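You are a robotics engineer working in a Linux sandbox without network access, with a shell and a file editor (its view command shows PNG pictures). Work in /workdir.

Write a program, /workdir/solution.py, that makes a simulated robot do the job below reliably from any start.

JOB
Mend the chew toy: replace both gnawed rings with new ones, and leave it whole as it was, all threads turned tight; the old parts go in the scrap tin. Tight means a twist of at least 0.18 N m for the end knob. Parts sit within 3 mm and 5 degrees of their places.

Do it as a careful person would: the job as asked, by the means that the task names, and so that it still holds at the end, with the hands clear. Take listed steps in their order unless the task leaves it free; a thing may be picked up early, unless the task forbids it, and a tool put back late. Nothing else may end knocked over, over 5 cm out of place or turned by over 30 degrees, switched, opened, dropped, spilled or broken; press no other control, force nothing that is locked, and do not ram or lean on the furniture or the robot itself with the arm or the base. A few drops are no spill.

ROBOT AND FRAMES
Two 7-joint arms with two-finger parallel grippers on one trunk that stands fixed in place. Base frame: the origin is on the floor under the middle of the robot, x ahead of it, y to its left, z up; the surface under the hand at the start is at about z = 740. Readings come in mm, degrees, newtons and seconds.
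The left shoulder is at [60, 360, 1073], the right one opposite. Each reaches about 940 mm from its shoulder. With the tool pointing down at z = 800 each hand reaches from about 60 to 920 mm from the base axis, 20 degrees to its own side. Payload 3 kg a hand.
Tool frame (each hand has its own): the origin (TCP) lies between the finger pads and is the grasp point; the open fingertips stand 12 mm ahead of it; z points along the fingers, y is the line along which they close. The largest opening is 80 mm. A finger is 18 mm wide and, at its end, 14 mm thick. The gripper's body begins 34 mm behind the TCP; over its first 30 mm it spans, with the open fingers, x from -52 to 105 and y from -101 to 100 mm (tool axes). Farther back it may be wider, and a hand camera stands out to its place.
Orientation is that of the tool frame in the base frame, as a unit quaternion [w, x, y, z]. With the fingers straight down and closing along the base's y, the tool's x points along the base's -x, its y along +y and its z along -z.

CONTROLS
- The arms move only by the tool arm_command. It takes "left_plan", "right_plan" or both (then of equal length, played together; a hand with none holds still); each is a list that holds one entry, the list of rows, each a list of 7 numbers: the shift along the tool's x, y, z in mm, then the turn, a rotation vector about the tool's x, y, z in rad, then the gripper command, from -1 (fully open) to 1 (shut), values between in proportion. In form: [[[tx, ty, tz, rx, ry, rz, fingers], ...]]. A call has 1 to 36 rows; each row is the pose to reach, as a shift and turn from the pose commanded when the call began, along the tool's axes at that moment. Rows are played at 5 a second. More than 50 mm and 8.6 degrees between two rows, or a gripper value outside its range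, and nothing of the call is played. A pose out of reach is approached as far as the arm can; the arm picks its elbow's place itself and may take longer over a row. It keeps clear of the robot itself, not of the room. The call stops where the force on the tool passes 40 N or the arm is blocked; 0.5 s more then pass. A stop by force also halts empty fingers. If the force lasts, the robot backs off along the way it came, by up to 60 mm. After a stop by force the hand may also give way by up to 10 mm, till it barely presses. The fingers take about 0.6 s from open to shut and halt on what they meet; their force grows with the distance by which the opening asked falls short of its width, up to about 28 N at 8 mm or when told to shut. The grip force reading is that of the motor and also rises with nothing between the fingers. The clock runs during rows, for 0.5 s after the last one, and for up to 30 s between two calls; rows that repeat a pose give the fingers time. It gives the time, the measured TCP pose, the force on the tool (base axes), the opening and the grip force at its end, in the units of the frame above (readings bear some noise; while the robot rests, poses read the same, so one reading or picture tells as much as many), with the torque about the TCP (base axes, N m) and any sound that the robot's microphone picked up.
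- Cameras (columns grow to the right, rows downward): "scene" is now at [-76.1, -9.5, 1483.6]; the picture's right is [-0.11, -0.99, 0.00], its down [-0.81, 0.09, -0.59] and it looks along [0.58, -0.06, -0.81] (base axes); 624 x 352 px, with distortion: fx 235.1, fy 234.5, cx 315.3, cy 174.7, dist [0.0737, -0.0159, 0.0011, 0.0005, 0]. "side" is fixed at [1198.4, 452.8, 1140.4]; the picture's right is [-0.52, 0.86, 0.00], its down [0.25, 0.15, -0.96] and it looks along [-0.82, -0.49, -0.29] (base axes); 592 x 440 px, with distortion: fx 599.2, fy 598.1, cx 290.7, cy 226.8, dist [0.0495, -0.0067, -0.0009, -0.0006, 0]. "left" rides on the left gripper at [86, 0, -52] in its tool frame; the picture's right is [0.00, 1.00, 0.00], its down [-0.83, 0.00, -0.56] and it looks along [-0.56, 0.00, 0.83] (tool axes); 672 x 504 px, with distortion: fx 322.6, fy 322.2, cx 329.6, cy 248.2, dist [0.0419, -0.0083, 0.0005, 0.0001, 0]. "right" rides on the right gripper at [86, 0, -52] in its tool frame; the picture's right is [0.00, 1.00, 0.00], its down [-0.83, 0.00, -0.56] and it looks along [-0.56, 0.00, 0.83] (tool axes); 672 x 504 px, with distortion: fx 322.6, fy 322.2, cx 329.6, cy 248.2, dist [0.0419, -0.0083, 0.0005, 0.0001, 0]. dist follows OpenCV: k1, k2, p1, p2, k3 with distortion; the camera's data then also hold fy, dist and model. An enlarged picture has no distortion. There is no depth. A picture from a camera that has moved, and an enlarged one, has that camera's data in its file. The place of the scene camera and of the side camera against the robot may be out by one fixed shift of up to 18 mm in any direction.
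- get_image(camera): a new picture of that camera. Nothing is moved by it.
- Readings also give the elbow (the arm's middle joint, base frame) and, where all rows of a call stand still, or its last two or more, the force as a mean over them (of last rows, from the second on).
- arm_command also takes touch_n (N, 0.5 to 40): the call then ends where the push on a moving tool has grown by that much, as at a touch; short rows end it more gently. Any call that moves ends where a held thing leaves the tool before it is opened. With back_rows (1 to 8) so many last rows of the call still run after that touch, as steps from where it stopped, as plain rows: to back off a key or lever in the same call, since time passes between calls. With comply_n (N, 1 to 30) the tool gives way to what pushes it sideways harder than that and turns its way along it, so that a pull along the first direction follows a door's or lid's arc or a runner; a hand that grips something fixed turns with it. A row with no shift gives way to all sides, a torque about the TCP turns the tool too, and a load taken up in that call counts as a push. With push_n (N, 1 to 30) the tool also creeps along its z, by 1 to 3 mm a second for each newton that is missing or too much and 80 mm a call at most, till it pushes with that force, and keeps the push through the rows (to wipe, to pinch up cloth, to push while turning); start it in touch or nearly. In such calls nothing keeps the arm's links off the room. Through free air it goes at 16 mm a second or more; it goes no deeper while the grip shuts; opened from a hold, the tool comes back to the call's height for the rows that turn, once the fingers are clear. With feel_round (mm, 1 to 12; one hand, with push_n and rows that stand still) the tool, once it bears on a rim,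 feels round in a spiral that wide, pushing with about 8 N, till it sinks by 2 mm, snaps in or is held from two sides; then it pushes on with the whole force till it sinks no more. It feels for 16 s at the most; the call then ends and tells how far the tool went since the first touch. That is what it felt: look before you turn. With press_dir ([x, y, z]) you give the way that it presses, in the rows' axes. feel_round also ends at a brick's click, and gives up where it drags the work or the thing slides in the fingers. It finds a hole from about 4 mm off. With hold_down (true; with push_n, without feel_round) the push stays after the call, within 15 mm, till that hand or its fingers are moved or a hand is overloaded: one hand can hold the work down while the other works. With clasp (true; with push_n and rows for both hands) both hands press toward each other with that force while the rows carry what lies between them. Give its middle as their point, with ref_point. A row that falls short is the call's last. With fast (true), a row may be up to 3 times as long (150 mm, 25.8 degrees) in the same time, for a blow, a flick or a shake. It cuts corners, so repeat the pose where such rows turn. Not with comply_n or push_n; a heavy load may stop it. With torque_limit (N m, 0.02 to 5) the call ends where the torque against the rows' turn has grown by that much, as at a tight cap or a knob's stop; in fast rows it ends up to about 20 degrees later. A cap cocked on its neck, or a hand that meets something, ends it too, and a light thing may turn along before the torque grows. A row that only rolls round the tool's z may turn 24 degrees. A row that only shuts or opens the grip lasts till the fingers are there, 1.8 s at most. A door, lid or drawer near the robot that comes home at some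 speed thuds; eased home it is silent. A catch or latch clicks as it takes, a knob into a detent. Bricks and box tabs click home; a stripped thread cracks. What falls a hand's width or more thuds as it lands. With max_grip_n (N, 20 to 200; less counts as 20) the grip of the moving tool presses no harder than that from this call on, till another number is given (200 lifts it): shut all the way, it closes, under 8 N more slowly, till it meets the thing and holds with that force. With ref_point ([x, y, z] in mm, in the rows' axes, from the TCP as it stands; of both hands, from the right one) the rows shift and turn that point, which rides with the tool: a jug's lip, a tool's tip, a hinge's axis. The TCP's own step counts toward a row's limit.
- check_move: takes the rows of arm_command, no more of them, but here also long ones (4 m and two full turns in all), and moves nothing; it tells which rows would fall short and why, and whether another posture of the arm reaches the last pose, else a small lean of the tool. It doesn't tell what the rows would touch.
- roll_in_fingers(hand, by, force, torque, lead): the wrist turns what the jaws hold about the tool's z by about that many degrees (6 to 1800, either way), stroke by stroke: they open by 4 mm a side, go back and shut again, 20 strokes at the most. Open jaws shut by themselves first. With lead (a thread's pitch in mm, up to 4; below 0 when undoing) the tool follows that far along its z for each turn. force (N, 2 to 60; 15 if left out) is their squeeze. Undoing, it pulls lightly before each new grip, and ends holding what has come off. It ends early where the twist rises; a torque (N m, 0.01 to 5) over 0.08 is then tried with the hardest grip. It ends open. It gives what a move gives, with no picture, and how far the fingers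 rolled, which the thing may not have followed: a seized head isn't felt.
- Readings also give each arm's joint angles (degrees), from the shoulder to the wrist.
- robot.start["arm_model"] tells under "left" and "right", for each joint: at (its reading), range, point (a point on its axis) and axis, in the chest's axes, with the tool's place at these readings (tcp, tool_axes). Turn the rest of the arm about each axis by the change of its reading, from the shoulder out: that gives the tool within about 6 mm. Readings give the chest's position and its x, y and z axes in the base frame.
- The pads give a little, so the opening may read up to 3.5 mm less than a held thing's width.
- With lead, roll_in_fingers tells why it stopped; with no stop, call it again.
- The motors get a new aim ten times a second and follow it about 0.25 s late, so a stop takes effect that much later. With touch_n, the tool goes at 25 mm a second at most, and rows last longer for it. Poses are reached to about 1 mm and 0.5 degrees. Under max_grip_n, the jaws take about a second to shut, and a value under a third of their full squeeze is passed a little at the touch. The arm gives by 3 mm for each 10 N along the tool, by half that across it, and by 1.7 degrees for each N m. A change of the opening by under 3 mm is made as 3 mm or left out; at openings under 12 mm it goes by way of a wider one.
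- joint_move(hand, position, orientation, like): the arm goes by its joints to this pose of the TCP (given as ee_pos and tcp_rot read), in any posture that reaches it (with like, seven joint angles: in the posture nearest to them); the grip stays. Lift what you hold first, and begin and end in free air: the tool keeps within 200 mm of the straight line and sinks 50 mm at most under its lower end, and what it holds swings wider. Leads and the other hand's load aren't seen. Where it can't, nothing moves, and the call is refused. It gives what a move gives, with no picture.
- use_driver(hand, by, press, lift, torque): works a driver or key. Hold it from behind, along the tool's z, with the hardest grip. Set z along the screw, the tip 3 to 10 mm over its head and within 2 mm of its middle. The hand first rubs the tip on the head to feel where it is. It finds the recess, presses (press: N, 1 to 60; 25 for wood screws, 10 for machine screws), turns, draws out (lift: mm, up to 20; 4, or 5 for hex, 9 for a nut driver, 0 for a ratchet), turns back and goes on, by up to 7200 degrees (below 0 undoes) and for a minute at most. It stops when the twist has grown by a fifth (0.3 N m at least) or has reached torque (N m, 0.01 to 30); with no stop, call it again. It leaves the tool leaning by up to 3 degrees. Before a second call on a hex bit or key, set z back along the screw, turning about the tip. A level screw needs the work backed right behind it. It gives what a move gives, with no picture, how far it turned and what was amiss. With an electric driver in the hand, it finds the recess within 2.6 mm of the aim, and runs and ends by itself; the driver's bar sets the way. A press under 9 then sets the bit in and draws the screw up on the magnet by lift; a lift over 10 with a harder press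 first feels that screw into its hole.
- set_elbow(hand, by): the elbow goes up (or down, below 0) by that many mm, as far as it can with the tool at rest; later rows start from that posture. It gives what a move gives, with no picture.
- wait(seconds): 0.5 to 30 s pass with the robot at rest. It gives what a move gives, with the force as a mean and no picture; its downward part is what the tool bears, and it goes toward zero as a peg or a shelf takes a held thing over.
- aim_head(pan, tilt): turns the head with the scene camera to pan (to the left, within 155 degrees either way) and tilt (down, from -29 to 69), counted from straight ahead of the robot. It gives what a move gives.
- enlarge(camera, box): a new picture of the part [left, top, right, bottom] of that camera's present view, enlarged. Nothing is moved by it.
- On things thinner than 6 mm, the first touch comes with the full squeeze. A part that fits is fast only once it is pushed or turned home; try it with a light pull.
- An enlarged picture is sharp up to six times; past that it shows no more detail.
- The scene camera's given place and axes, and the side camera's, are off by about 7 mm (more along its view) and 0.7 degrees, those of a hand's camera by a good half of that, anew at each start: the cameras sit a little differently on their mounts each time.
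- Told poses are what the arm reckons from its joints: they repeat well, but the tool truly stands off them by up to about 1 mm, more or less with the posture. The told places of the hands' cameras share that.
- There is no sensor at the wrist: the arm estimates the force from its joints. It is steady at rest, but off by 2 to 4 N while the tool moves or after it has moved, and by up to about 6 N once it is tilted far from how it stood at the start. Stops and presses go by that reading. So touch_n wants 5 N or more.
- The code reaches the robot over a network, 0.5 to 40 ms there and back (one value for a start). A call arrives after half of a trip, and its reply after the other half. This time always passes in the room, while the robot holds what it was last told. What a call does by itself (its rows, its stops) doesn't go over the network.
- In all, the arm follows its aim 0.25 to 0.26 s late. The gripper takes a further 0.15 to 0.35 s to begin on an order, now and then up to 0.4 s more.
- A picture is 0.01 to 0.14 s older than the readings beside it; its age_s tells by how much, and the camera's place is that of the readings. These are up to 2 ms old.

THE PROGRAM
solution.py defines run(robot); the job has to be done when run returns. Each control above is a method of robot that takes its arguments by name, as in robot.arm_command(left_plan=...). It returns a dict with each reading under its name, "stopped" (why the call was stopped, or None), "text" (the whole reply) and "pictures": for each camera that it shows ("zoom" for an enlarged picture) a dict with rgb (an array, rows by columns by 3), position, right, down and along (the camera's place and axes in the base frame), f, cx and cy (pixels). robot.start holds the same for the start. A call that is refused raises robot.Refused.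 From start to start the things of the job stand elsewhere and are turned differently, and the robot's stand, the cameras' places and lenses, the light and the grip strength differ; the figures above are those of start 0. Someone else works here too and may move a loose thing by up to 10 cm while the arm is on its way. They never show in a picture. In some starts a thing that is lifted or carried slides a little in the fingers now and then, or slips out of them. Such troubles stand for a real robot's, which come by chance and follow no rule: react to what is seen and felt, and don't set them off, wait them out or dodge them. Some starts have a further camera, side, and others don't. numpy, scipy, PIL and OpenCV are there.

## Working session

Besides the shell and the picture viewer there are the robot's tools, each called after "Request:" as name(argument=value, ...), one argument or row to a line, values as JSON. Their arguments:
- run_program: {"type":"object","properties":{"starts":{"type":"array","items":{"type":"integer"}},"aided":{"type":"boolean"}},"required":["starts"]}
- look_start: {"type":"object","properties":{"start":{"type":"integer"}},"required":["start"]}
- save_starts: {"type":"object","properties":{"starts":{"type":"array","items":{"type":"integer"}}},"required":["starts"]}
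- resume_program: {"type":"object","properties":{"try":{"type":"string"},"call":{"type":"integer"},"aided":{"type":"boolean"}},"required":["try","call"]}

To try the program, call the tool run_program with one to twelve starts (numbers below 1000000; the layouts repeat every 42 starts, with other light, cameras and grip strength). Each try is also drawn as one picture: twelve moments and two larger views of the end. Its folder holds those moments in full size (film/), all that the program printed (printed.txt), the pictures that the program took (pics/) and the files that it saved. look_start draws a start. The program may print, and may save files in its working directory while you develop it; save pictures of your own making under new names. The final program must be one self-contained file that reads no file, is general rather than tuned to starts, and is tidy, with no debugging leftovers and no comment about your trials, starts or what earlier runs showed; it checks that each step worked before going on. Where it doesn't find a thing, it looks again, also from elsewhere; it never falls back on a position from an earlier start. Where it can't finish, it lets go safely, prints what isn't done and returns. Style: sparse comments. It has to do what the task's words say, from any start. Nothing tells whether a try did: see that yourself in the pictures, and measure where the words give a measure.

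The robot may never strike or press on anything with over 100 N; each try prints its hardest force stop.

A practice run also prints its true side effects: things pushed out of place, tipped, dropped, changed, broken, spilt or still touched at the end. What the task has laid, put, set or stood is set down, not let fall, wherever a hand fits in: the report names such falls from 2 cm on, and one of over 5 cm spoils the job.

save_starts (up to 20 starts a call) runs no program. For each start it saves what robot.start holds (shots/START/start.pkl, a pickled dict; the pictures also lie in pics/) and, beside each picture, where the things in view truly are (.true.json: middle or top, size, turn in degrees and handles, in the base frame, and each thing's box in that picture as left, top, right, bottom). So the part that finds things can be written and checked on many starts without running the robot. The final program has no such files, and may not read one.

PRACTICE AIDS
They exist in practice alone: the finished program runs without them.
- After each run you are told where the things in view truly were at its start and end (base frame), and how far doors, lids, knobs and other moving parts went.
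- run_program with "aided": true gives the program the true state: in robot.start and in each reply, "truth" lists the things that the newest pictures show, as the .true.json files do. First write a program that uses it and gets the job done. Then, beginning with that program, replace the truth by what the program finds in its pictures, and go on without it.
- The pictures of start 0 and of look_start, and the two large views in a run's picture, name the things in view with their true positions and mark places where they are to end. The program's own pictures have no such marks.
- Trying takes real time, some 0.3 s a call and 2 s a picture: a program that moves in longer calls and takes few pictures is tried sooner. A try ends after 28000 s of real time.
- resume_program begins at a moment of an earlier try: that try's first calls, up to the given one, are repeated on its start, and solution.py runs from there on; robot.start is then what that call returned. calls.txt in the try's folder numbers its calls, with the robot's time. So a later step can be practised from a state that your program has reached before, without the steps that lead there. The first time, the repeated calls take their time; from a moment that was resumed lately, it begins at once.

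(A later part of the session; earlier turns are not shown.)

```bash
cd /workdir && cat src/e_eyes.py; cat data.py; cat ex/dbg.py
```

```text
class Eyes:
    """Finds things with the hands' cameras and keeps the room up to date."""

    def __init__(self, link, room):
        self.link, self.room = link, room
        self.lenses = {name: [] for name in HANDS}
        self.leaflet_score = 0.0

    def look(self, hand, hide_part=True):
        picture = self.link.call('get_image', camera=hand.name)['pictures'][hand.name]
        lenses = self.lenses[hand.name]
        if hand.part is None and len(lenses) < 5:
            lens, misses = find_lens(picture, hand.pose, hand.width)
            if misses.std() < 0.5:
                lenses.append(lens)
        view = View(picture, np.median(lenses or [np.zeros(6)], 0))
        hide_fingers(view, hand.pose, hand.width)
        if hand.part and hide_part:
            radius, height = kind_of(hand.part)[:2]
            doubt = 0 if hand.tilt == kind_of(hand.part).tilt else 12
            view.hide(hand.underside(hand.part) + drum(radius + 3 + doubt, height + doubt))
        return view

    def look_down(self, hand, xy, height, side=None):
        """Looks at a spot from above or from a side. The leaflet is left out, since it shows drawings of the parts."""
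        paths, extra = [], []
        for heading, lean in itertools.product(range(0, 360, 30), (0, 14, 28, 40)):
            away = toward(heading + 180 if side is None else side)
            rot = spin(np.cross(UP, away), lean) @ tool_axes(heading, 24)
            camera = at(xy, TABLE + height) + height * np.tan(np.radians(lean)) * away
            paths.append([(camera - rot @ CAMERA, rot)])
            extra.append(lean / 4 if side is None else (40 - lean) / 2)
        plan = hand.plan(Leg(paths, (), extra))
        if plan:
            hand.travel(plan.posture)
        view = self.look(hand)
        if not len(self.room.bare):
            self.adjust_leaflet(view)
        view.hide(placed(leaflet_shape().border, self.room.leaflet))
        return view

    def overviews(self, hand):
        """Views of the table in front of the leaflet, each from another place."""
        spots = [(-30, 180, 0), (240, 170, 0), (100, 320, 0), (-190, 140, 0), (400, 200, 0), (100, 70, 0)]
        for spot in placed(np.array(spots), self.room.leaflet):
            yield self.look_down(hand, spot, 480), spot

    def sights(self, view, name, middle, reach, count=1):
        if name == 'tin':
            return find(view, tin_shape(), grid(middle, reach, 7, range(0, 180, 7)), 7)
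        if name == 'toy' and 'knob' not in self.room.stack:
            return find(view, axle_shape(self.room.stack), grid(middle, reach, 2.5), 2.5)
        shape = part_shape('knob', self.room.knob_level) if name == 'toy' else part_shape(name, TABLE)
        return find(view, shape, grid(middle, reach, 3), 3, count)

    def find_leaflet(self, hand):
        sights = []
        for xy, heading in (((600, 270), -90), ((450, 330), -70), ((700, 150), -105), ((420, 100), -50)):
            hand.travel(hand.reach(at(xy, TABLE + 390), tool_axes(heading, 74)))
            sights += find(self.look(hand), leaflet_shape(), grid((600, -150), 360, 12, range(-60, 61, 4)), 12)
            if best_of(sights, 0.85):
                break
        if not best_of(sights, 0.6):
            raise Trouble('the leaflet is not to be seen, so no way round it is safe')
        self.room.leaflet = best_of(sights, 0.6)[0]

    def adjust_leaflet(self, view):
        """A view from above tells the leaflet's place better than one from afar."""
        shape, place = leaflet_shape(), self.room.leaflet
        for reach in (22, 7):
            place = refine(view, shape, place, reach)
        old, new = rate(view, shape, np.array([self.room.leaflet, place]), 3)
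        if new > max(old, self.leaflet_score):
            self.room.leaflet, self.leaflet_score = place, new

    def survey(self, hand):
        """Finds the toy, the new rings, the tin and the bare parts of the table."""
        self.find_leaflet(hand)
        wanted, sights, views = {'toy': 1, 'tin': 1, 'treat': 2}, defaultdict(list), []
        for view, spot in self.overviews(hand):
            views.append(view)
            for name, count in wanted.items():
                sights[name] += self.sights(view, name, spot, 400, count)
            if len(views) > 1 and all(len(best_of(sights[name], 0.9)) >= count for name, count in wanted.items()):
                break
        found = {name: best_of(sights[name], 0.72) for name in wanted}
        for name, count in wanted.items():
            if len(found[name]) < count:
                raise Trouble(f'a thing is not to be seen: {name}')
        toy = found['toy'][0][:2]
        near, far = sorted((place[:2] for place in found['treat'][:2]), key=lambda xy: norm(xy - toy))
        self.room.tin, self.room.spots = found['tin'][0], {'toy': toy, 'treat 1': near, 'treat 2': far}
        self.room.bare = self.bare_spots(views)
        return len(self.room.bare) > 0

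    def bare_spots(self, views):
        """Spots on the table's top, and how far inside they lie. The floor is wooden too, but darker."""
        cells = grid(self.room.spots['toy'], 400, 10) + TABLE * UP
        wood = np.array([view.sample(cells, view.masks['wood']) for view in views])
        shade = np.array([view.sample(cells, view.shades)[:, 1] for view in views])
        wood *= shade > np.array([np.percentile(s[w > 0.5], 70) - 0.45 for s, w in zip(shade, wood)])[:, None]
        things = np.concatenate([placed(tin_shape().border, self.room.tin)[:, :2], list(self.room.spots.values()),
                                 placed(np.outer([-0.5, 0.5], [LEAFLET_WIDTH, 0, 0]), self.room.leaflet)[:, :2]])
        between = Delaunay(things).find_simplex(cells[:, :2]) >= 0
        top = (between | (np.fmin.reduce(wood) > 0.5)).reshape(81, 81)
        inside = 10 * ndimage.distance_transform_edt(np.pad(ndimage.binary_fill_holes(top), 1))[1:-1, 1:-1]
        safe = ndimage.binary_propagation(between.reshape(top.shape), mask=inside > 45) & (inside > 45)
        return np.column_stack([cells[safe.ravel(), :2], inside[safe]])

    def note(self, view, name, middle, reach):
        """Updates a thing's place from a view; tells whether it was seen."""
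        taken = [xy for other, xy in self.room.spots.items() if other != name and name not in ('toy', 'tin')]
        for place in best_of(self.sights(view, name, middle, reach, 3), 0.72):
            if name == 'tin':
                self.room.move_tin(place)
                return True
            if all(norm(place[:2] - xy) > 35 for xy in taken) and self.room.tin_gap(at(place, TABLE)) > 10:
                self.room.spots[name] = place[:2]
                return True
        return False

    def search(self, hand, name, near):
        """Looks for a thing round a spot, then all over the table."""
        return (self.note(self.look_down(hand, near, 340), name, near, 200)
                or any(self.note(view, name, spot, 400) for view, spot in self.overviews(hand)))

    def lie_in(self, views, name, centres):
        """Fits a part to views in which the toy and the part's twin are blanked out."""
        room = self.room
        unlike = [other for other in room.spots if other.split()[0] not in ('toy', name.split()[0])]
        known = list(room.drums(unlike)) + [(xy, kind_of(other).radius, 18) for other, xy in room.scrapped.items()]
        for view, (xy, radius, height) in itertools.product(views, known):
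            view.hide(at(xy, TABLE) + drum(radius, height))
        lie = find_lie(views, name, centres)
        return lie if lie.score > 0.57 else None

    def locate(self, hand, name, near):
        """Finds a part however it lies: first from afar, then from all sides."""
        margin = 30 if name.startswith('gnawed') else 120  # the floor has the colour of a gnawed ring
        for view, spot in itertools.chain([(self.look_down(hand, near, 340), near)], self.overviews(hand)):
            centres = grid(spot, 400, 4) + (TABLE + 12) * UP
            lie = self.lie_in([view], name, centres[self.room.outside(centres) < margin])
            if lie:
                views = [self.look_down(hand, lie.centre, 240, side) for side in (0, 90, 180, 270)]
                lie = self.lie_in(views, name, RANDOM.normal(lie.centre, 15, (20000, 3)))
            if lie:
                return lie
        raise Trouble(f'{name} is not to be seen')

    def spot(self, hand, name):
        """Looks at a thing from close by; gives how far it is from where it was thought to be."""
        old, posture = self.room.place_of(name), hand.joints
        seen = self.note(self.look(hand), name, old, 120)
        if not seen and not self.search(hand, name, old):
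            raise Trouble(f'the {name} is not to be seen')
        change = self.room.place_of(name) - old
        if norm(change) > 13:
            raise Trouble(f'the {name} does not stay put')
        if not seen:
            hand.travel(posture)
        return change[:2]

    def vacant(self, hand, xy):
        """Whether a spot shows nothing but wood."""
        view = self.look(hand)
        wood = view.sample(at(xy, 0) + circles([12, 25, 38], TABLE + 7), view.masks['wood'])
        return (wood < 0.5).sum() < 6

    def ring_offset(self, hand):
        """How far the held ring is from its place in the fingers."""
        pos = hand.underside(hand.part)
        shape = part_shape(hand.part, pos[2], held=True)
        places = best_of(find(self.look(hand, False), shape, grid(pos, 12, 1.5), 1.5), 0.5)
        if not places:
            raise Blocked(f'{hand.part} is askew in the fingers')
        return at(places[0] - pos, 0)

    def new_in_tin(self, view, name):
        """Notes a ring that lies in the tin besides the known ones; tells whether there is one."""
        places = grid(self.room.tin, 70, 2.5)
        places = places[self.room.tin_gap(places + TABLE * UP) < -15]
        for place in best_of(find(view, part_shape(name, TIN_FLOOR), places, 2.5, 2), 0.5):
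            if all(norm(place[:2] - xy) > 20 for xy in self.room.scrapped.values()):
                self.room.scrapped[name] = place[:2]
                return True
        return False

    def tops_axle(self, hand, name):
        """Whether a part lies on the axle, over the known ones."""
        shape = part_shape(name, self.room.knob_level) if name == 'knob' else axle_shape(self.room.stack + [name])
        return bool(best_of(find(self.look(hand), shape, grid(self.room.spots['toy'], 25, 2.5), 2.5), 0.72))

    def check_knob(self, hand):
        """Makes sure that the held knob has not slid down in the fingers."""
        view = self.look(hand, False)
        edge = hand.underside('knob') + kind_of('knob').radius * toward(hand.heading)
        if np.all(view.sample(edge - np.outer(np.arange(4), UP), view.masks['knob']) > 0.5):
            raise Blocked('the knob slides in the fingers')

    def knob_clings(self, hand):
        """Whether the knob has gone along with one of the opened fingers."""
        view, (pos, rot), aside = self.look(hand), hand.pose, np.arange(-40, 41.0)
        teal = np.nan_to_num(view.sample(pos + rot @ [20, 0, 8] + np.outer(aside, rot[:, 1]), view.masks['knob']))
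        return abs(teal @ aside) > 4 * teal.sum()

    def spacer_height(self, hand):
        """The height at which the spacer shows under the held knob."""
        view, heights = self.look(hand), np.arange(level(0), level(6), 0.5)
        side = self.room.place_of('toy') + kind_of('spacer').radius * toward(hand.heading + np.arange(-35, 36, 5))
        band = np.nan_to_num(view.sample(side + heights[:, None, None] * UP, view.masks['spacer'])).mean(1)
        if band.sum() < 8:
            raise Trouble('the toy does not show under the knob')
        return band @ heights / band.sum()
"""loads pictures with truth: exec(open('data.py').read())"""
import json,glob,os,pickle,time,sys
for f in sorted(glob.glob('src/*.py')): exec(open(f).read())
np.set_printoptions(precision=2, suppress=True, linewidth=220)
def pic(f):
    p=json.load(open(f[:-4]+'.json')); p['rgb']=cv2.imread(f)[:,:,::-1].copy(); return p
def looks(pattern,labels=None):
    for d in sorted(glob.glob(pattern)):
        if not os.path.exists(d+'/looks.json'): continue
        L=json.load(open(d+'/looks.json'))
        F=sorted([f for f in glob.glob(d+'/pics/*.png') if ('left' in f or 'right' in f) and '/000_' not in f],key=lambda f:int(os.path.basename(f).split('_')[0]))
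        for l,f in zip(L,F):
            if labels is None or l['label'] in labels:
                l['file']=f; l['run']=d[5:]; l['pose']=(np.array(l['pos']),np.array(l['rot'])); yield l
def view_of(l): return View(pic(l['file']),np.array(l['lens']))
def show(ims,cols=3,scale=0.7,out='v/a.jpg'):
    from mont import mont
    mont([np.clip(i,0,255).astype(np.uint8) for i in ims],cols,out,scale)
def dots(im,px,col=(255,0,0),r=1):
    for p in np.reshape(px,(-1,2)):
        if np.isfinite(p).all(): cv2.circle(im,(int(round(p[0]*8)),int(round(p[1]*8))),r*8,col,-1,cv2.LINE_AA,3)
def text(im,s,y=18): cv2.putText(im,s,(5,y),0,0.6,(255,255,0),2)
def job_of(state,start=None):
    """a Job at a saved state, with both arms at rest, for planning only"""
    step,room,lenses,name,hands=pickle.load(open(state,'rb'))
    class Rb: pass
    rb=Rb(); rb.start={}
    s=Job.__new__(Job); s.link,s.room=Link(rb),Room(); vars(s.room).update(room); s.hands=[]
    for h,a in hands:
        H=Hand.__new__(Hand); H.arm=Arm.__new__(Arm); vars(H).update(h,link=s.link,room=s.room); vars(H.arm).update(a); s.hands.append(H); put(H,H.rest)
    s.hands[0].other,s.hands[1].other=s.hands[::-1]; s.hand=s.hands[HANDS.index(name)]; s.eyes=Eyes(s.link,s.room)
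    return s
def put(H,q):
    p,R,_=H.arm.forward(q); H.aim=(p[0],R[0])
    H.link.state.update({H.name+'_joint angles':q,H.name+'_ee_pos':p[0],H.name+'_tcp_rot':np.roll(Rotation.from_matrix(R[0]).as_quat(),1),H.name+'_gripper_width':H.opening})


import os, json, time, traceback
np.set_printoptions(precision=1, suppress=True, linewidth=220)
_LOG=open('log.txt','w') if 'runs' in os.getcwd() else None
START=int(os.getcwd().split('start')[-1]) if _LOG else -1
D=dict(n=0,truth=[],looks=[],t=0)
def log(*a): print(D['n'],*a,file=_LOG,flush=True)
def hook(cls,name,after=None,before=None):
    f=getattr(cls,name)
    def g(self,*a,**k):
        if before: before(self,*a,**k)
        try: r=f(self,*a,**k)
        except Trouble as e:
            if not getattr(e,'told',0): e.told=1; log('!! TROUBLE in',name,':',e,'<',' '.join(x.name for x in traceback.extract_tb(e.__traceback__) if x.name!='g'))
            raise
        if after: after(self,r,*a,**k)
        return r
    setattr(cls,name,g)
def _called(self,r,control,**k):
    D['n']+=1; D['t']=r.get('clock',D['t'])
    if r.get('truth'):
        was,D['truth']=D['truth'],[t for t in r['truth'] if 'centre' in t]
        inside={x.name for x in traceback.extract_stack()}
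        for t in D['truth']:
            for u in was:
                if t['name']==u['name'] and not t['name'].endswith(('ring','knob','shirt','scrap')) and norm(np.subtract(t['centre'],u['centre']))>(2.5 if 'axle' in t['name'] else 0) and not('axle' in t['name'] and inside&{'make_tight','knob_lifts_off','stroke','seize_knob'}) and sum(x['name']==t['name'] for x in was+D['truth'])==2:
                    log('!  moved',t['name'],u['centre'],t['centre'],control,[x.name for x in traceback.extract_stack() if x.name!='g'][-6:-2])
            if t['name']=='leaflet' and control!='get_image':
                rm=Room(); rm.leaflet=at(t['centre']+96.5*toward(t['yaw']-90),t['yaw']+180)
                for h in D['hands']:
                    (b,rad),_=h.balls(h.joints[None]); g=rm.leaflet_gap(b[0])-rad
                    if g.min()<12 and 'stroke' not in inside: log('!  near leaflet',h.name,round(g.min(),1),'ball',g.argmin(),'link',h.arm.link[g.argmin()])
        for h in D.get('hands',()):
            old=D.get(h.name); D[h.name]=None
            if h.part and h.holding:
                p,R=h.pose; t=min(D['truth'],key=lambda t:norm(t['centre']-p)+1000*(h.part.split()[0] not in t['name']))
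                now=np.append((t['centre']-p)@spin(UP,h.heading),t.get('tilt',0)); D[h.name]=now
                if old is not None and (norm((now-old)[:3])>2.6 or abs(now-old)[3]>3 and 'gnawed' not in h.part): log('!  slide',h.part,control,old,now)
    extra=[l for l in r['text'].split('\n') if not l.startswith(('clock','left_','right_','chest','head','left joints','right joints','taken','stops so far','hardest press','stopped in')) and 'times; it' not in l]
    if (extra or r['stopped']) and not any(x.name=='knob_gap' for x in traceback.extract_stack()): log('!  #',control,'|',r['stopped'],'|',extra)
    if control=='joint_move':
        d=np.abs(np.array(r[k['hand']+'_joint angles'])-k['like']).max()
        if d>12: log('!  posture off by',round(d),np.array(k['like']),r[k['hand']+'_joint angles'])
hook(Link,'call',_called)
_jm=Hand.joint_move
def _joint_move(s,q):
    try: _jm(s,q)
    except Blocked:
        Q=np.linspace(s.joints,q,6); log('!  blocked',s.name,s.joints,q,s.other.joints,s.clearance(Q),s.arm.forward(Q)[0][:,2]); raise
Hand.joint_move=_joint_move
def _save(s,step):
    import pickle
    if _LOG: pickle.dump((D.setdefault('step',0),vars(s.room),s.eyes.lenses,s.hand.name,[({k:v for k,v in vars(h).items() if k not in('link','room','arm','other')},vars(h.arm)) for h in s.hands]),open(f"state_{D['n']}.pkl",'wb'))
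    D['step']+=1
hook(Job,'persist',None,_save)
hook(Job,'__init__',lambda s,r,robot:D.update(hands=s.hands,job=s))
def _looked(self,v,hand,*a):
    p,R=hand.pose; who=[x.name for x in traceback.extract_stack() if x.name not in('g','_looked','<lambda>','<genexpr>')]
    D['looks'].append(dict(n=D['n'],label=who[-1],up=who[-2],hand=hand.name,pos=p.tolist(),rot=R.tolist(),width=hand.width,lens=np.median(self.lenses[hand.name] or [np.zeros(6)],0).tolist(),part=hand.part,stack=list(self.room.stack),spots={k:v.tolist() for k,v in self.room.spots.items()},scrapped={k:v.tolist() for k,v in self.room.scrapped.items()},leaflet=np.ravel(self.room.leaflet).tolist(),lost=D.get('lost'),truth=[{k:t[k] for k in ('name','centre','yaw','tilt') if k in t} for t in D['truth']]))
    if _LOG: json.dump(D['looks'],open('looks.json','w'))
hook(Eyes,'look',_looked)
def tr(*names): return ' | '.join(f"{t['name'][:6]} {[int(v) for v in t['centre']]} y{int(t['yaw'])} t{t['tilt']}" for t in D['truth'] if any(n in t['name'] for n in names))
def true_of(name): return tr({'toy':'axle'}.get(name,name.split()[0]))
_find=find
def find(view,shape,places,step,count=1):
    S=_find(view,shape,places,step,count); D['scores']=' '.join(f'{s.score:.2f}' for s in S); return S
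hook(Eyes,'note',lambda s,r,view,name,mid,reach:log('   note' if r else '!  note',name,r,D['scores'],s.room.place_of(name) if r else '',true_of(name)))
hook(Eyes,'sights',lambda s,r,view,name,mid,reach,count=1:reach>300 and log('   sights',name,[(f'{x.score:.2f}',x.place.round().tolist()) for x in r]))
hook(Eyes,'find_leaflet',lambda s,r,h:log('   leaflet',D['scores'],s.room.leaflet))
def _surveyed(s,r,h):
    log('   survey',s.room.spots,s.room.tin,len(s.room.bare))
    if _LOG: np.save('bare.npy',s.room.bare)
hook(Eyes,'survey',_surveyed)
_fl=find_lie
def find_lie(views,name,centres):
    t=time.process_time(); r=_fl(views,name,centres)
    log('!  lie',name,len(views),round(r.score,2),r.centre,r.score and (round(np.degrees(np.arccos(r.axis[2]))),round(bearing(r.axis))),true_of(name),f'{time.process_time()-t:.1f}s'); return r
hook(Hand,'lower',lambda s,r,d,step:log('      lowered',r,s.pose[0]-D['p0'],s.pose[0]-s.aim[0]),lambda s,*a,**k:D.update(p0=s.pose[0]))
hook(Job,'set_right',lambda s,r,n,l:log('!  righted',s.hand.name,s.hand.tilt,round(s.hand.sag,1),s.hand.pose[1][:,2].round(2).tolist(),true_of(n)))
hook(Hand,'check_load',None,lambda s:s.part and not s.holding and log('!  slack',s.width,s.reading('gripper_force')))
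hook(Eyes,'vacant',lambda s,r,h,xy:log('   vacant' if r else '!  vacant',r,xy))
hook(Eyes,'ring_offset',lambda s,r,h:log('   held',r,D['scores'],h.underside(h.part),true_of(h.part)))
hook(Eyes,'new_in_tin',lambda s,r,v,n:log('   in tin' if r else '!  in tin',r,D['scores'],s.room.scrapped,tr('gnawed')))
hook(Eyes,'tops_axle',lambda s,r,h,n:log('   tops' if r else '!  tops',n,r,D['scores'],tr('axle'),true_of(n)))
hook(Eyes,'knob_clings',lambda s,r,h:log('!  clings' if r else '   clings',r))
hook(Job,'knob_gap',lambda s,r:log('   gap' if abs(r)<1.2 else '!  gap',round(r,1),tr('axle','knob')))
hook(Eyes,'spacer_height',lambda s,r,h:log('   band',round(r,1),h.pose[0],tr('axle','knob')))
hook(Hand,'twist',lambda s,r,angle,pitch=0:pitch and abs(angle)!=4 and log('      twist',round(angle,1),'T',s.link.state[s.name+'_ft_torque'][2],'F',s.reading('contact_force'),'p',s.pose[0],'aim',s.aim[0]))
hook(Job,'close_on',lambda s,r,n:(n!='knob' or D['n']<25) and log('      grip',s.hand.name,n,s.hand.width,s.hand.reading('gripper_force')))
hook(Job,'approach',lambda s,r,*a,**k:log('      at',s.hand.name,s.hand.pose[0],'heading',round(s.hand.heading),'clear',s.hand.clearance(s.hand.joints[None],a[0].skip)))
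_cw=carry_way
def carry_way(a,b,turn,bend,height,count):
    D['way']=(turn,bend,height,count); D['poses']=_cw(a,b,turn,bend,height,count); return D['poses']
def _carried(s,r,leg,limit):
    if not r: return log('!  no carry',s.part,round(limit))
    q,w=s.trace(D['q0'][None],D['poses'][0][None],D['poses'][1][None],('table',)); e=np.abs(q[0]-s.joints).max()
    log('!  carried' if e>20 else '      carried',np.array(D['way']),'hazard',s.room.hazard(D['poses'][0]).sum().round(1),'strain',w,'off',round(e),s.joints)
hook(Hand,'carry',_carried,lambda s,*a:D.update(q0=s.joints))
hook(Eyes,'adjust_leaflet',lambda s,r,v:log('   adjusted',s.room.leaflet,round(s.leaflet_score,2),[at(t['centre']+96.5*toward(t['yaw']-90),wrap(t['yaw']+180)) for t in D['truth'] if t['name']=='leaflet']))
hook(Job,'recover',None,lambda s,n:D.update(lost=n))
hook(Job,'bring',None,lambda s,n,g:log('== bring',n,g,'t',D['t']))
for _n in ('survey','screw_down','make_tight','recover','back_off','withdraw'):
    hook(Job,_n,None,lambda s,*a,_n=_n:log('==',_n,*a,'t',D['t'],s.hand.pose[0],s.hand.width))
```

```bash
cd /workdir && cat src/b_move.py; sed -n 1,75p src/a_kin.py
```

```text
# ---------------------------------------------------------------- obstacles

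class Trouble(Exception):
    """A step did not work out."""


class Blocked(Trouble):
    """A move met something."""


class Leg(namedtuple('Leg', 'paths skip extra', defaults=((), 0.0))):
    """Tool paths to choose from, the things that they may come near, and their own costs."""

    def arrays(self, which):
        pos, rot = (np.array([[pose[k] for pose in path] for path in self.paths]) for k in (0, 1))
        return pos[which], rot[which], np.broadcast_to(self.extra, len(pos))[which]


Plan = namedtuple('Plan', 'cost path posture')


def level(rings):
    return TABLE + BASE_HEIGHT + rings * RING_HEIGHT


def depth_below(name, axis):
    """How far a part reaches below its centre when its axis points that way."""
    radius, height = kind_of(name)[:2]
    return (radius - 1) * norm(axis[..., :2]) + (height / 2 - 1) * np.abs(axis[..., 2]) + 1


def carry_way(start, goal, turn, bend, height, count):
    """Tool poses on a way that bends aside and keeps to a height between its ends."""
    k, line = np.arange(1, count + 1) / count, goal[0] - start[0]
    pos = start[0] + np.outer(k, line) + np.outer(bend * np.sin(np.pi * k), toward(bearing(line) + 90))
    knots = np.minimum(np.array([0, 25, 85]) / (norm(line[:2]) + 1), [0, 0.15, 0.49])
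    pos[:, 2] = np.interp(k, np.append(knots, 1 - knots[::-1]), np.repeat([start[0][2], height, goal[0][2]], 2))
    tilts = np.degrees(np.arcsin([start[1][2, 0], goal[1][2, 0]]))
    return pos, tool_axes(bearing(start[1][:, 0]) + k * turn, np.interp(k, [0, 1], tilts))


class Room:
    """Where things are known to be."""

    def __init__(self):
        self.leaflet = self.tin = None  # x, y and turn
        self.spots = {}  # the toy and the loose parts on the table
        self.scrapped = {}
        self.stack = ['nub 1', 'gnawed 1', 'spacer', 'gnawed 2', 'nub 2', 'knob']
        self.slack = 0.0  # degrees by which the knob is undone
        self.bare, self.avoided = np.zeros((0, 3)), []
        self.squashed = {}  # each part's width in the fingers
        self.last_held = None  # where a hand last had a part
        self.mishaps = []  # tool poses at which something was in the way

    @property
    def knob_level(self):
        return level(5) + PITCH * np.clip(self.slack, 0, THREAD_TURN) / 360

    def place_of(self, name):
        return self.tin if name == 'tin' else at(self.spots[name], 0)

    def move_tin(self, place):
        place = at(place, self.tin[2] + wrap(place[2] - self.tin[2], 180))
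        turn = spin(UP, place[2] - self.tin[2])[:2, :2]
        self.scrapped = {name: place[:2] + turn @ (xy - self.tin[:2]) for name, xy in self.scrapped.items()}
        self.tin = place

    def parking(self, name):
        """Some free spots on the bare table, and how awkward each is."""
        xy, inside, spots = self.bare[:, :2], self.bare[:, 2], self.bare * [1, 1, 0] + TABLE * UP
        gap = self.gap(spots, (name,))
        cost = norm(xy - self.spots['toy']) / 60 + np.where(gap < 45, np.inf, 0)
        cost += 8 * np.clip([1 - gap / 85, 1 - self.leaflet_gap(spots) / 130, 1 - inside / 120], 0, None).sum(0)
        cost += np.clip(np.hypot(xy[:, 0], np.abs(xy[:, 1]) + 200) - 740, 0, None) / 15
        cost += sum(np.clip(4 - norm(xy - spot) / 36, 0, None) for other, spot in self.spots.items() if other != name)
        chosen, costs = [], []
        while len(chosen) < 9 + len(self.avoided) and np.isfinite(cost).any():
            chosen.append(xy[cost.argmin()])
            costs.append(cost.min() + sum(30 * (norm(chosen[-1] - spot) < 50) for spot in self.avoided))
            cost[norm(xy - chosen[-1]) < 70] = np.inf
        return chosen, costs

    def outside(self, p):
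        """How far points lie outside the safe middle of the table."""
        return KDTree(self.bare[:, :2]).query(p[..., :2])[0]

    def hazard(self, p):
        """How badly a part would land if it fell from these points."""
        return np.clip((50 - self.gap(p * [1, 1, 0] + TABLE * UP)) / 12, 0, 2) + np.clip(self.outside(p) / 12, 0, 6)

    def leaflet_gap(self, p):
        d = (p - at(self.leaflet, TABLE)) @ spin(UP, self.leaflet[2])
        beyond = np.maximum(np.abs(d[..., 0]) - LEAFLET_WIDTH / 2, 0)
        top = LEAFLET_SLOPE[1:]
        gaps = []
        for low in (np.zeros(2), np.array([top[0], 0])):
            k = np.clip((d[..., 1:] - low) @ (top - low) / norm(top - low) ** 2, 0, 1)
            gaps.append(norm(d[..., 1:] - low - k[..., None] * (top - low)))
        return np.hypot(beyond, np.minimum(*gaps))

    def tin_gap(self, p):
        """Distance from the tin; inside it, the distance from its wall, below 0."""
        d = np.abs((p - at(self.tin, TABLE)) @ spin(UP, self.tin[2])) - TIN_SIZE * [0.5, 0.5, 1]
        outside = norm(np.maximum(d, 0))
        return np.where(outside > 0, outside, d[..., :2].max(-1))

    def gap(self, p, skip=()):
        """Distance of points from the nearest thing that stands on the table."""
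        if not len(self.bare):
            return np.maximum(p[..., 2] - TABLE - LEAFLET_SLOPE[2], 200 - p[..., 0])
        gaps = [self.leaflet_gap(p) - 5]
        if 'tin' not in skip:
            gaps.append(self.tin_gap(p))
        for xy, radius, height in self.drums(skip):
            gaps.append(np.hypot(np.maximum(norm(p[..., :2] - xy) - radius, 0),
                                 np.maximum(p[..., 2] - TABLE - height, 0)))
        return np.min(gaps, 0)

    def drums(self, skip=()):
        """The round things on the table, each as place, radius and height."""
        for name, xy in self.spots.items():
            if name == 'toy' and name not in skip:
                yield xy, kind_of('knob').radius, BASE_HEIGHT + sum(kind_of(part).height for part in self.stack)
                yield xy, AXLE_RADIUS + 4, AXLE_HEIGHT + 4
            elif name not in skip:
                yield xy, *kind_of(name)[:2]

    def bad_luck(self, pos, rot):
        """A cost for tool paths that pass where something was in the way before."""
        return sum(12.0 * ((norm(pos - p) < 60) & ((rot * r).sum((-1, -2)) > 2.8)).any(1) for p, r in self.mishaps)


# ---------------------------------------------------------------- one hand

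class Hand:
    """Plans and runs the moves of one arm."""

    def __init__(self, link, room, name):
        start = link.robot.start
        self.link, self.room, self.name = link, room, name
        self.arm = Arm(start['arm_model'][name], np.array(start['chest position']), start['chest axes'])
        self.other = None
        self.opening = self.width
        self.part, self.tilt = None, 0.0
        self.sag = 0.0  # how much lower than usual the held part reaches
        self.jolted = False
        self.aim = self.pose
        self.rest = self.joints

    def reading(self, key):
        return np.array(self.link.state[f'{self.name}_{key}'], float)

    @property
    def pose(self):
        return self.reading('ee_pos'), Rotation.from_quat(np.roll(self.reading('tcp_rot'), -1)).as_matrix()

    @property
    def joints(self):
        return self.reading('joint angles')

    @property
    def width(self):
        return float(self.reading('gripper_width'))

    @property
    def heading(self):
        return bearing(self.pose[1][:, 0])

    @property
    def resting(self):
        return np.abs(self.joints - self.rest).max() < 8

    @property
    def holding(self):
        return self.width > 30 and self.reading('gripper_force') > 0.8

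    def underside(self, name):
        """Where a part's underside is when it is held as it should be."""
        return self.pose[0] + spin(UP, self.heading) @ kind_of(name).hold

    def balls(self, q):
        """Centres and radii of the balls round the arm, then those round the fingers and their load."""
        pos, rot, body = self.arm.forward(q)
        half = self.opening / 2
        tips = [((0, side * (half + y), z), 11) for side in (1, -1) for y, z in ((7, 4), (14, -14), (20, -28))]
        if self.part:
            tips.append(((0, 0, 3), kind_of(self.part).radius))
        centres, radii = (np.array(column, float) for column in zip(*tips))
        return (body, self.arm.radius), (pos[:, None] + centres @ rot.transpose(0, 2, 1), radii)

    def clearance(self, q, skip=(), other=None):
        """Room round each posture. What is skipped may be neared by the gripper, not by the arm."""
        (body, radius), (tips, tip_radius) = self.balls(q)
        hand = self.arm.link == 6
        height = body[..., 2] - radius - TABLE
        gaps = [self.room.gap(body[:, ~hand]) - radius[~hand],
                self.room.gap(body[:, hand], skip) - radius[hand],
                2 * (self.room.gap(tips, skip) - tip_radius) - 6,
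                height[:, ~hand] + 5,
                np.hypot(body[..., 0] + 90, body[..., 1]) - radius - 90,
                SIDE_LIMIT - np.abs(body[..., 1]) - radius]
        if 'table' not in skip:
            gaps += [height[:, hand] + 10, tips[..., 2] - tip_radius - TABLE + 10]
        theirs = self.other.arm.forward(self.other.joints if other is None else other)[2][0]
        square = (body ** 2).sum(-1)[..., None] + (theirs ** 2).sum(-1) - 2 * body @ theirs.T
        apart = np.sqrt(np.maximum(square, 0)) - self.other.arm.radius
        if 'hands' in skip:
            apart[:, np.outer(hand, hand)] = np.inf
        return np.concatenate(gaps + [0.7 * (apart.min(-1) - radius) - 12], 1).min(1)

    def strain(self, q, skip=(), other=None):
        """How near postures come to a collision, a joint's end or the full stretch; 100 and more is too near."""
        gap, room = self.clearance(q, skip, other), self.arm.joint_room(q)
        cost = (12 * np.clip(1 - gap / 70, 0, None) ** 3 + 1.5 * np.clip(16 - gap, 0, None)
                + 6 * np.clip(1 - room / 25, 0, None) ** 2 + 6 * np.clip((60 - q[:, 3]) / 25, 0, None) ** 2
                + (np.abs(q[:, [0, 1, 2, 4]]) / [110, 130, 110, 130]) ** 2 @ np.ones(4))
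        return cost + 100 * ((gap < -9) | (room < 3) | (q[:, 3] < 34))

    def trace(self, q, pos, rot, skip, other=None):
        """Follows a row of poses from each posture; gives the last postures and the worst strain on each way."""
        q, worst = q.copy(), np.zeros(len(q))
        for k in range(pos.shape[1]):
            live = worst < 100
            if live.any():
                q[live], reached = self.arm.follow(q[live], pos[live, k], rot[live, k])
                worst[live] = np.maximum(worst[live], self.strain(q[live], skip, other) + 100 * ~reached)
        return q, np.where(worst < 100, worst, np.inf)

    def plan(self, leg, other=None, near=None):
        """The easiest of a leg's paths and the posture to begin it in, or None."""
        starts = [self.arm.postures(*path[0]) for path in leg.paths]
        which = np.repeat(np.arange(len(starts)), [len(s) for s in starts])
        if not len(which):
            return None
        q, (pos, rot, extra) = np.concatenate(starts), leg.arrays(which)
        cost = self.trace(q, pos, rot, leg.skip, other)[1] + extra + self.room.bad_luck(pos, rot)
        cost += norm(q - self.joints) / 90 if near is None else norm(q - near) / 30
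        best = cost.argmin()
        return Plan(cost[best], leg.paths[which[best]], q[best]) if np.isfinite(cost[best]) else None

    def carry(self, leg, limit):
        """Takes the held part level, low and round other things to one of a leg's paths, and gives that path."""
        choices = []
        for index, path in enumerate(leg.paths):
            turns = wrap(bearing(path[0][1][:, 0]) - self.heading) + np.array([0, 360, -360])
            choices += itertools.product([index], turns[np.abs(turns) < (200 if self.tilt else 330)],
                                         (0, 50, -50, 110, -110), TABLE + np.array([50, 95, 160]))
        pos, rot = map(np.array, zip(*(carry_way(self.aim, leg.paths[k][0], *how, 16) for k, *how in choices)))
        turn = np.degrees(Rotation.from_matrix(rot[:, 0].transpose(0, 2, 1) @ rot[:, 1]).magnitude())
        pace = np.maximum(norm(np.gradient(pos, axis=1)) / 22, turn[:, None] / 7)
        *path, extra = leg.arrays([choice[0] for choice in choices])
        cost = extra + (pace * (self.room.hazard(pos) + (pos[..., 2] - TABLE) / 500)).sum(1)
        cost += 3 * self.room.hazard(path[0][:, 0]) + self.room.bad_luck(*path)
        for batch in np.array_split(cost.argsort(), 8):
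            if cost[batch[0]] > limit:
                break
            q, worst = self.trace(np.tile(self.joints, (len(batch), 1)), pos[batch], rot[batch], ('table',))
            cost[batch] += np.maximum(worst, self.trace(q, path[0][batch], path[1][batch], leg.skip)[1])
            limit = min(limit, cost[batch].min())
        best = cost.argmin()
        if cost[best] > limit:
            return None
        index, *how = choices[best]
        self.play(list(zip(*carry_way(self.aim, leg.paths[index][0], *how, int(16 * pace[best].max()) + 1))))
        return leg.paths[index]

    def reach(self, pos, rot):
        plan = self.plan(Leg([[(pos, rot)]]))
        if plan is None:
            raise Trouble(f'the {self.name} arm has no room')
        return plan.posture

    def route(self, goal, barred):
        """Postures that lead clear of everything to the goal. The margin tapers off toward a tight end."""
        start = self.joints
        raised = np.linspace(start, goal, 4)
        pos, rot, _ = self.arm.forward(raised)
        given = self.clearance(raised[::3]) - 4
        barred = [posture for posture in barred if norm(raised[::3] - posture).min() > 22]

        def free(a, b, margin):
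            q = np.linspace(a, b, int(np.abs(b - a).max() / 2) + 2)
            if any(norm(q - posture).min() < 20 for posture in barred):
                return False
            away = norm(self.arm.forward(q)[0][:, None] - pos[::3])
            return (self.clearance(q) >= np.minimum(margin, (given + margin * away / 400).min(1))).all()

        inward = unit((self.arm.shoulder - pos) * [1, 1, 0])
        vias = [raised.mean(0)]
        for rise in (30, 70, 120, 190, 280):
            raised, _ = self.arm.follow(raised, pos + rise * (UP + 0.15 * inward), rot)
            vias += list(raised[[0, 3, 1, 2]])
        for margin in (45, 32, 22):
            way = self.join(start, goal, vias, partial(free, margin=margin))
            if way:
                return way
        raise Trouble(f'no clear way for the {self.name} arm')

    def join(self, start, goal, vias, free):
        """Grows ways from both ends, by the given postures and then by random ones, till they meet."""
        trees = [[[start]], [[goal]]]
        for count in range(400):
            tree = trees[count % 2]
            via = vias[count] if count < len(vias) else RANDOM.normal(tree[RANDOM.integers(len(tree))][-1], 14)
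            via = np.clip(via, self.arm.low + 5, self.arm.high - 5)
            if self.strain(via[None])[0] > 25:
                continue
            met = []
            for tree in trees:
                for way in [tree[0]] + sorted(tree[1:], key=lambda way: norm(way[-1] - via))[:2]:
                    if free(way[-1], via):
                        tree.append(way + [via])
                        met.append(way)
                        break
            if len(met) == 2:
                rest, way = met[0][1:] + [via] + met[1][::-1], [start]
                while rest:
                    skip = next((k for k in range(len(rest) - 1, 0, -1) if free(way[-1], rest[k])), 0)
                    way, rest = way + [rest[skip]], rest[skip + 1:]
                return way[1:]
        return None

    def travel(self, goal):
        """Goes to a posture in short joint moves, so that the arm stays on the checked way."""
        barred = []
        for _ in range(5):
            try:
                for via in self.route(goal, barred):
                    steps = int(np.abs(via - self.joints).max() / 50) + 1
                    for q in np.linspace(self.joints, via, steps + 1)[1:]:
                        self.joint_move(q)
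                return
            except Blocked:
                barred += [q, (q + self.joints) / 2]
                self.rise(25)
        raise Trouble(f'the {self.name} arm could not get through')

    def retire(self):
        if not self.resting:
            self.travel(self.rest)

    def joint_move(self, q):
        pos, rot, _ = self.arm.forward(q)
        quat = np.roll(Rotation.from_matrix(rot[0]).as_quat(), 1)
        reply = self.link.call('joint_move', hand=self.name, position=pos[0].tolist(),
                               orientation=quat.tolist(), like=q.tolist())
        self.aim = self.pose if reply['stopped'] else (pos[0], rot[0])
        self.check_load()
        if reply['stopped']:
            raise Blocked(f'the {self.name} arm met something')

    def check_load(self):
        if not self.part:
            return
        self.room.last_held = self.pose[0][:2]
        if not self.holding:
            self.link.call('wait', seconds=1)
            if not self.holding:
                self.part = None
                raise Trouble('the part left the fingers')

    def play(self, poses, nip=0.0, **options):
        for first in range(0, len(poses), 36):
            origin, axes = self.aim
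            chunk = poses[first:first + 36]
            rows = [[*((pos - origin) @ axes).tolist(), *Rotation.from_matrix(axes.T @ rot).as_rotvec().tolist(),
                     float(np.clip(1 - self.opening / 40, -1, 1))] for pos, rot in chunk]
            rows[0][6] += nip / 40
            reply = self.link.call('arm_command', **{f'{self.name}_plan': [rows]}, **options)
            short = 'out of reach' in reply['text']
            self.aim = self.pose if reply['stopped'] or short else chunk[-1]
            self.check_load()
            if reply['stopped'] or norm(self.aim[0] - chunk[-1][0]) > 5:
                raise Blocked(f'the {self.name} hand met something' if reply['stopped'] else 'a pose is out of reach')

    def move(self, pos, rot=None, step=25.0, turn=7.0, **options):
        """A straight move of the tool, by so many mm and degrees a row."""
        origin, axes = self.aim
        twist = Rotation.from_matrix(axes.T @ (axes if rot is None else rot)).as_rotvec()
        count = int(max(norm(pos - origin) / step, np.degrees(norm(twist)) / turn)) + 1
        self.play([(origin + k * (pos - origin), axes @ Rotation.from_rotvec(k * twist).as_matrix())
                   for k in np.arange(1, count + 1) / count], **options)

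    def settle(self, pos, rot):
        """A careful move, then a correction for what the readings say is missing."""
        self.move(pos, rot, step=5, touch_n=TOUCH)
        for _ in range(2):
            miss = pos - self.pose[0]
            if norm(miss) > 0.5:
                self.move(self.aim[0] + np.clip(0.8 * miss, -2, 2))

    def lower(self, depth, step):
        """Goes down till it touches; tells whether that was about the whole way."""
        goal = self.aim[0] - depth * UP
        with suppress(Blocked):
            self.move(goal, step=step, touch_n=TOUCH)
        return self.pose[0][2] < goal[2] + step

    def coax_down(self, z):
        """Lowers to a height, going on in small circles where it catches; tells whether it got there."""
        angles = np.arange(60, 721, 60)
        spiral = 1.3 * toward(angles) * (angles < 720)[:, None] - np.outer(angles / 120, UP)
        for _ in range(2):
            if self.lower(self.aim[0][2] - z, step=5):
                return True
            pos, rot = self.aim
            with suppress(Blocked):
                self.play([(pos + shift, rot) for shift in spiral], touch_n=TOUCH + 3)
        return self.lower(self.aim[0][2] - z, step=5)

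    def rise(self, height, step=12.0):
        self.move(self.aim[0] + height * UP, step=step)

    def twist(self, angle, pitch=0.0):
        """Turns the upright tool about its own axis, anticlockwise from above, following a thread."""
        pos, rot = self.aim
        count = int(abs(angle) / 22) + 1
        self.play([(pos + pitch * a / 360 * UP, rot @ spin(UP, -a)) for a in angle * np.arange(1, count + 1) / count])

    def press(self, force):
        """Bears down on the spot with about that force; gives how far the aim was shifted for it."""
        origin, spot, idle = self.aim[0], self.pose[0], self.reading('contact_force')[2]
        for _ in range(7):
            missing = force - abs(self.reading('contact_force')[2] - idle)
            drift = (spot - self.pose[0])[:2]
            if missing < 2.5 and norm(drift) < 0.6:
                break
            self.move(self.aim[0] + at(drift, -np.clip(0.35 * missing, 0, 4)))
        return self.aim[0] - origin

    def grip(self, opening):
        self.opening = opening
        self.play([self.aim] * 2)
        return self.width

    def pinch(self, opening):
        """The lightest grip: it is eased off before the jaws get there, so they don't drive on into soft food."""
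        self.grip(opening + 5.5)
        self.opening, (pos, rot) = opening, self.aim
        self.play([(pos - 0.6 * rot[:, 2], rot), (pos, rot)] * 3, nip=1.0)

    def release(self, slack):
        self.part = None
        self.grip(min(self.width + slack, 80))


class Link:
    """The robot's calls and its newest readings."""

    def __init__(self, robot):
        self.robot, self.state = robot, robot.start

    def call(self, control, **arguments):
        try:
            reply = getattr(self.robot, control)(**arguments)
        except self.robot.Refused as refusal:
            raise Blocked(str(refusal)) from refusal
        if 'clock' in reply:
            self.state = reply
        return reply
"""Mend the chew toy: swap its two gnawed rings for new ones and screw the end knob tight."""
import itertools
from collections import defaultdict, namedtuple
from contextlib import suppress
from functools import cached_property, partial

import cv2
import numpy as np
from scipy import ndimage
from scipy.optimize import least_squares
from scipy.spatial import Delaunay, KDTree
from scipy.spatial.transform import Rotation

HANDS = ('left', 'right')
UP = np.array([0.0, 0.0, 1.0])
TABLE = 740.0
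SIDE_LIMIT = 800.0
ATTEMPTS = 16
TOUCH = 9.0
RANDOM = np.random.default_rng(0)

CAMERA, FINGERTIP = np.array([86.0, 0.0, -52.0]), 12.0
GRIPPER_CORNERS = np.array([(x, side * y, z) for side in (1, -1)
                            for x, y, z in ((-51, 20, -39), (105, 21, -43), (-22, 101, -38), (22, 101, -38))])
PAD_FACE, PAD_HEEL = (9.0, 9.2), (8.25, -5.4)  # where a pad borders on its finger: x and y, y and z

LEAFLET_WIDTH = 420.0
LEAFLET_SLOPE = np.array([0.0, -153.0, 265.0])  # from the sheet's lower edge to its upper one
TIN_SIZE = np.array([100.0, 140.0, 22.0])
TIN_FLOOR = TABLE + 4.0

# squeeze: the opening asked for to hold it; tilt: the fingers' lean, which lets the gripper pass beside the axle;
# hold: from the TCP to its underside, as ahead, aside and up
Kind = namedtuple('Kind', 'radius height squeeze tilt hold', defaults=(48.0, (3.0, 0.0, -16.2)))
KINDS = {'knob': Kind(28.5, 30.0, 0.0, 0.0, (0.0, 0.0, -17.0)),
         'nub': Kind(27.0, 14.0, 48.0), 'spacer': Kind(27.0, 14.0, 48.0),
         'gnawed': Kind(23.0, 14.0, 39.3), 'treat': Kind(23.0, 14.0, 39.6)}
SOFT_WIDTH, LIGHT_SQUEEZE = 41.35, 42.5  # where old rings squash below this width, new ones get this squeeze
BASE_HEIGHT, RING_HEIGHT, AXLE_HEIGHT, TOY_HEIGHT = 30.0, 14.0, 114.0, 130.0
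AXLE_RADIUS, HOLE_RADIUS = 6.0, 7.0
PITCH = 1.5
THREAD_TURN = 2340.0  # degrees from the thread's start to a little past the knob's seat
OVERRUN = 35.0  # how far the whole toy turns along past that seat
STROKE = 270.0
TIGHT = 0.45  # N m as read; the reading may be off by 0.1

WOOD, OVEREXPOSED = np.array([1.0, 0.767, 0.5]), np.array([1.4, 1.28, 1.0])
COLOURS = {  # bands of hue, its tolerance, least and greatest saturation; for glare also a range of brightness
    'knob': [(170, 40, 0.17, 1.0)], 'nub': [(21, 10, 0.67, 1.0), (22, 5.5, 0.48, 1.0, 0.85, 1.1)],
    'spacer': [(270, 40, 0.25, 1.0)], 'treat': [(53, 17, 0.1, 0.52)], 'gnawed': [(26, 4.5, 0.38, 0.7)],
    'wood': [(32, 6, 0.22, 0.68)], 'pale': [(180, 180, 0.0, 0.32)]}


# ---------------------------------------------------------------- geometry

def kind_of(name):
    return KINDS[name.split()[0]]


def norm(v):
    return np.linalg.norm(v, axis=-1)


def unit(v):
    return v / norm(v)[..., None]


def wrap(angle, period=360.0):
    return (angle + period / 2) % period - period / 2


def bearing(v):
    return np.degrees(np.arctan2(v[..., 1], v[..., 0]))
```

```bash
cd /workdir && grep -n 'note\|== \|TROUBLE\|moved\|survey' runs/087_start132/log.txt | cut -c1-230 | head -60
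```

```text
1:0 == survey t 0 [ 569.4  346.9 1078.2] 80.0
11:15    survey {'toy': array([743.9,  87.7]), 'treat 1': array([800.9, 198.1]), 'treat 2': array([615.1,  -6.8])} [460.2  71.  179. ] 2325
12:15 == bring knob table t 19.6
13:17    note toy True 1.00 [743.5  89.4   0. ] chew t [743, 90, 797] y-109 t0
34:134    note knob True 1.00 [614.2 147.9   0. ] end kn [615, 148, 755] y169 t0
35:134 == bring nub 2 table t 175.7
36:137    note toy True 1.00 [744.7  89.3   0. ] chew t [744, 90, 797] y-88 t0
43:151    note nub 2 True 1.00 [544.4 177.2   0. ] nub ri [744, 90, 777] y-86 t0 | nub ri [544, 178, 747] y-78 t0
44:151 == bring gnawed 2 tin t 203.7
45:153    note toy True 1.00 [744.6  89.3   0. ] chew t [744, 90, 797] y-86 t0
49:160    note tin True 0.97 [457.8  72.7 179.1] scrap  [457, 73, 751] y179 t0
53:165 == bring spacer table t 227.4
54:169    note toy True 1.00 [744.   89.8   0. ] chew t [744, 90, 797] y-86 t0
64:183    note spacer True 1.00 [693.8 148.2   0. ] spacer [694, 149, 747] y-135 t0
65:183 == bring gnawed 1 tin t 255.3
66:189    note toy True 1.00 [743.   89.5   0. ] chew t [744, 90, 797] y-86 t0
70:198    note tin True 0.95 [457.4  73.  178.6] scrap  [457, 73, 751] y179 t0
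74:203 == bring treat 1 axle t 286.1
75:208    note treat 1 True 1.00 [801.4 195.9   0. ] new tr [615, -5, 747] y54 t0 | new tr [801, 197, 747] y-25 t0
78:210 !! TROUBLE in bring : the left hand met something < bring take pick_up settle move play
79:210 == back_off t 297.3 [801.9 200.1 768.6] 63.7
80:212 == bring treat 1 axle t 300.1
81:214    note treat 1 True 1.00 [801.2 196.5   0. ] new tr [615, -5, 747] y54 t0 | new tr [801, 197, 747] y-25 t0
84:216 !! TROUBLE in bring : the left hand met something < bring take pick_up settle move play
85:216 == back_off t 307.1 [800.3 198.5 764.2] 63.8
86:218 == bring treat 1 axle t 310.2
87:220    note treat 1 True 1.00 [801.4 196.5   0. ] new tr [615, -5, 747] y54 t0 | new tr [801, 197, 747] y-25 t0
90:222 !! TROUBLE in bring : the left hand met something < bring take pick_up settle move play
91:222 == back_off t 317.1 [801.5 200.  768.7] 63.8
92:224 == bring treat 1 axle t 319.7
93:226    note treat 1 True 1.00 [801.3 196.4   0. ] new tr [615, -5, 747] y54 t0 | new tr [801, 197, 747] y-25 t0
96:228 !! TROUBLE in bring : the left hand met something < bring take pick_up settle move play
97:228 == back_off t 332.6 [800.4 198.7 763.4] 63.8
98:230 == bring treat 1 axle t 335.6
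99:232    note treat 1 True 1.00 [801.2 196.2   0. ] new tr [615, -5, 747] y54 t0 | new tr [801, 197, 747] y-25 t0
102:234 !! TROUBLE in bring : the left hand met something < bring take pick_up settle move play
103:234 == back_off t 349.6 [797.9 198.6 760.2] 63.8
104:236 !! TROUBLE in persist : the left hand met something < persist
105:236 == withdraw t 352.5 [798.6 198.3 806.1] 75.8
```

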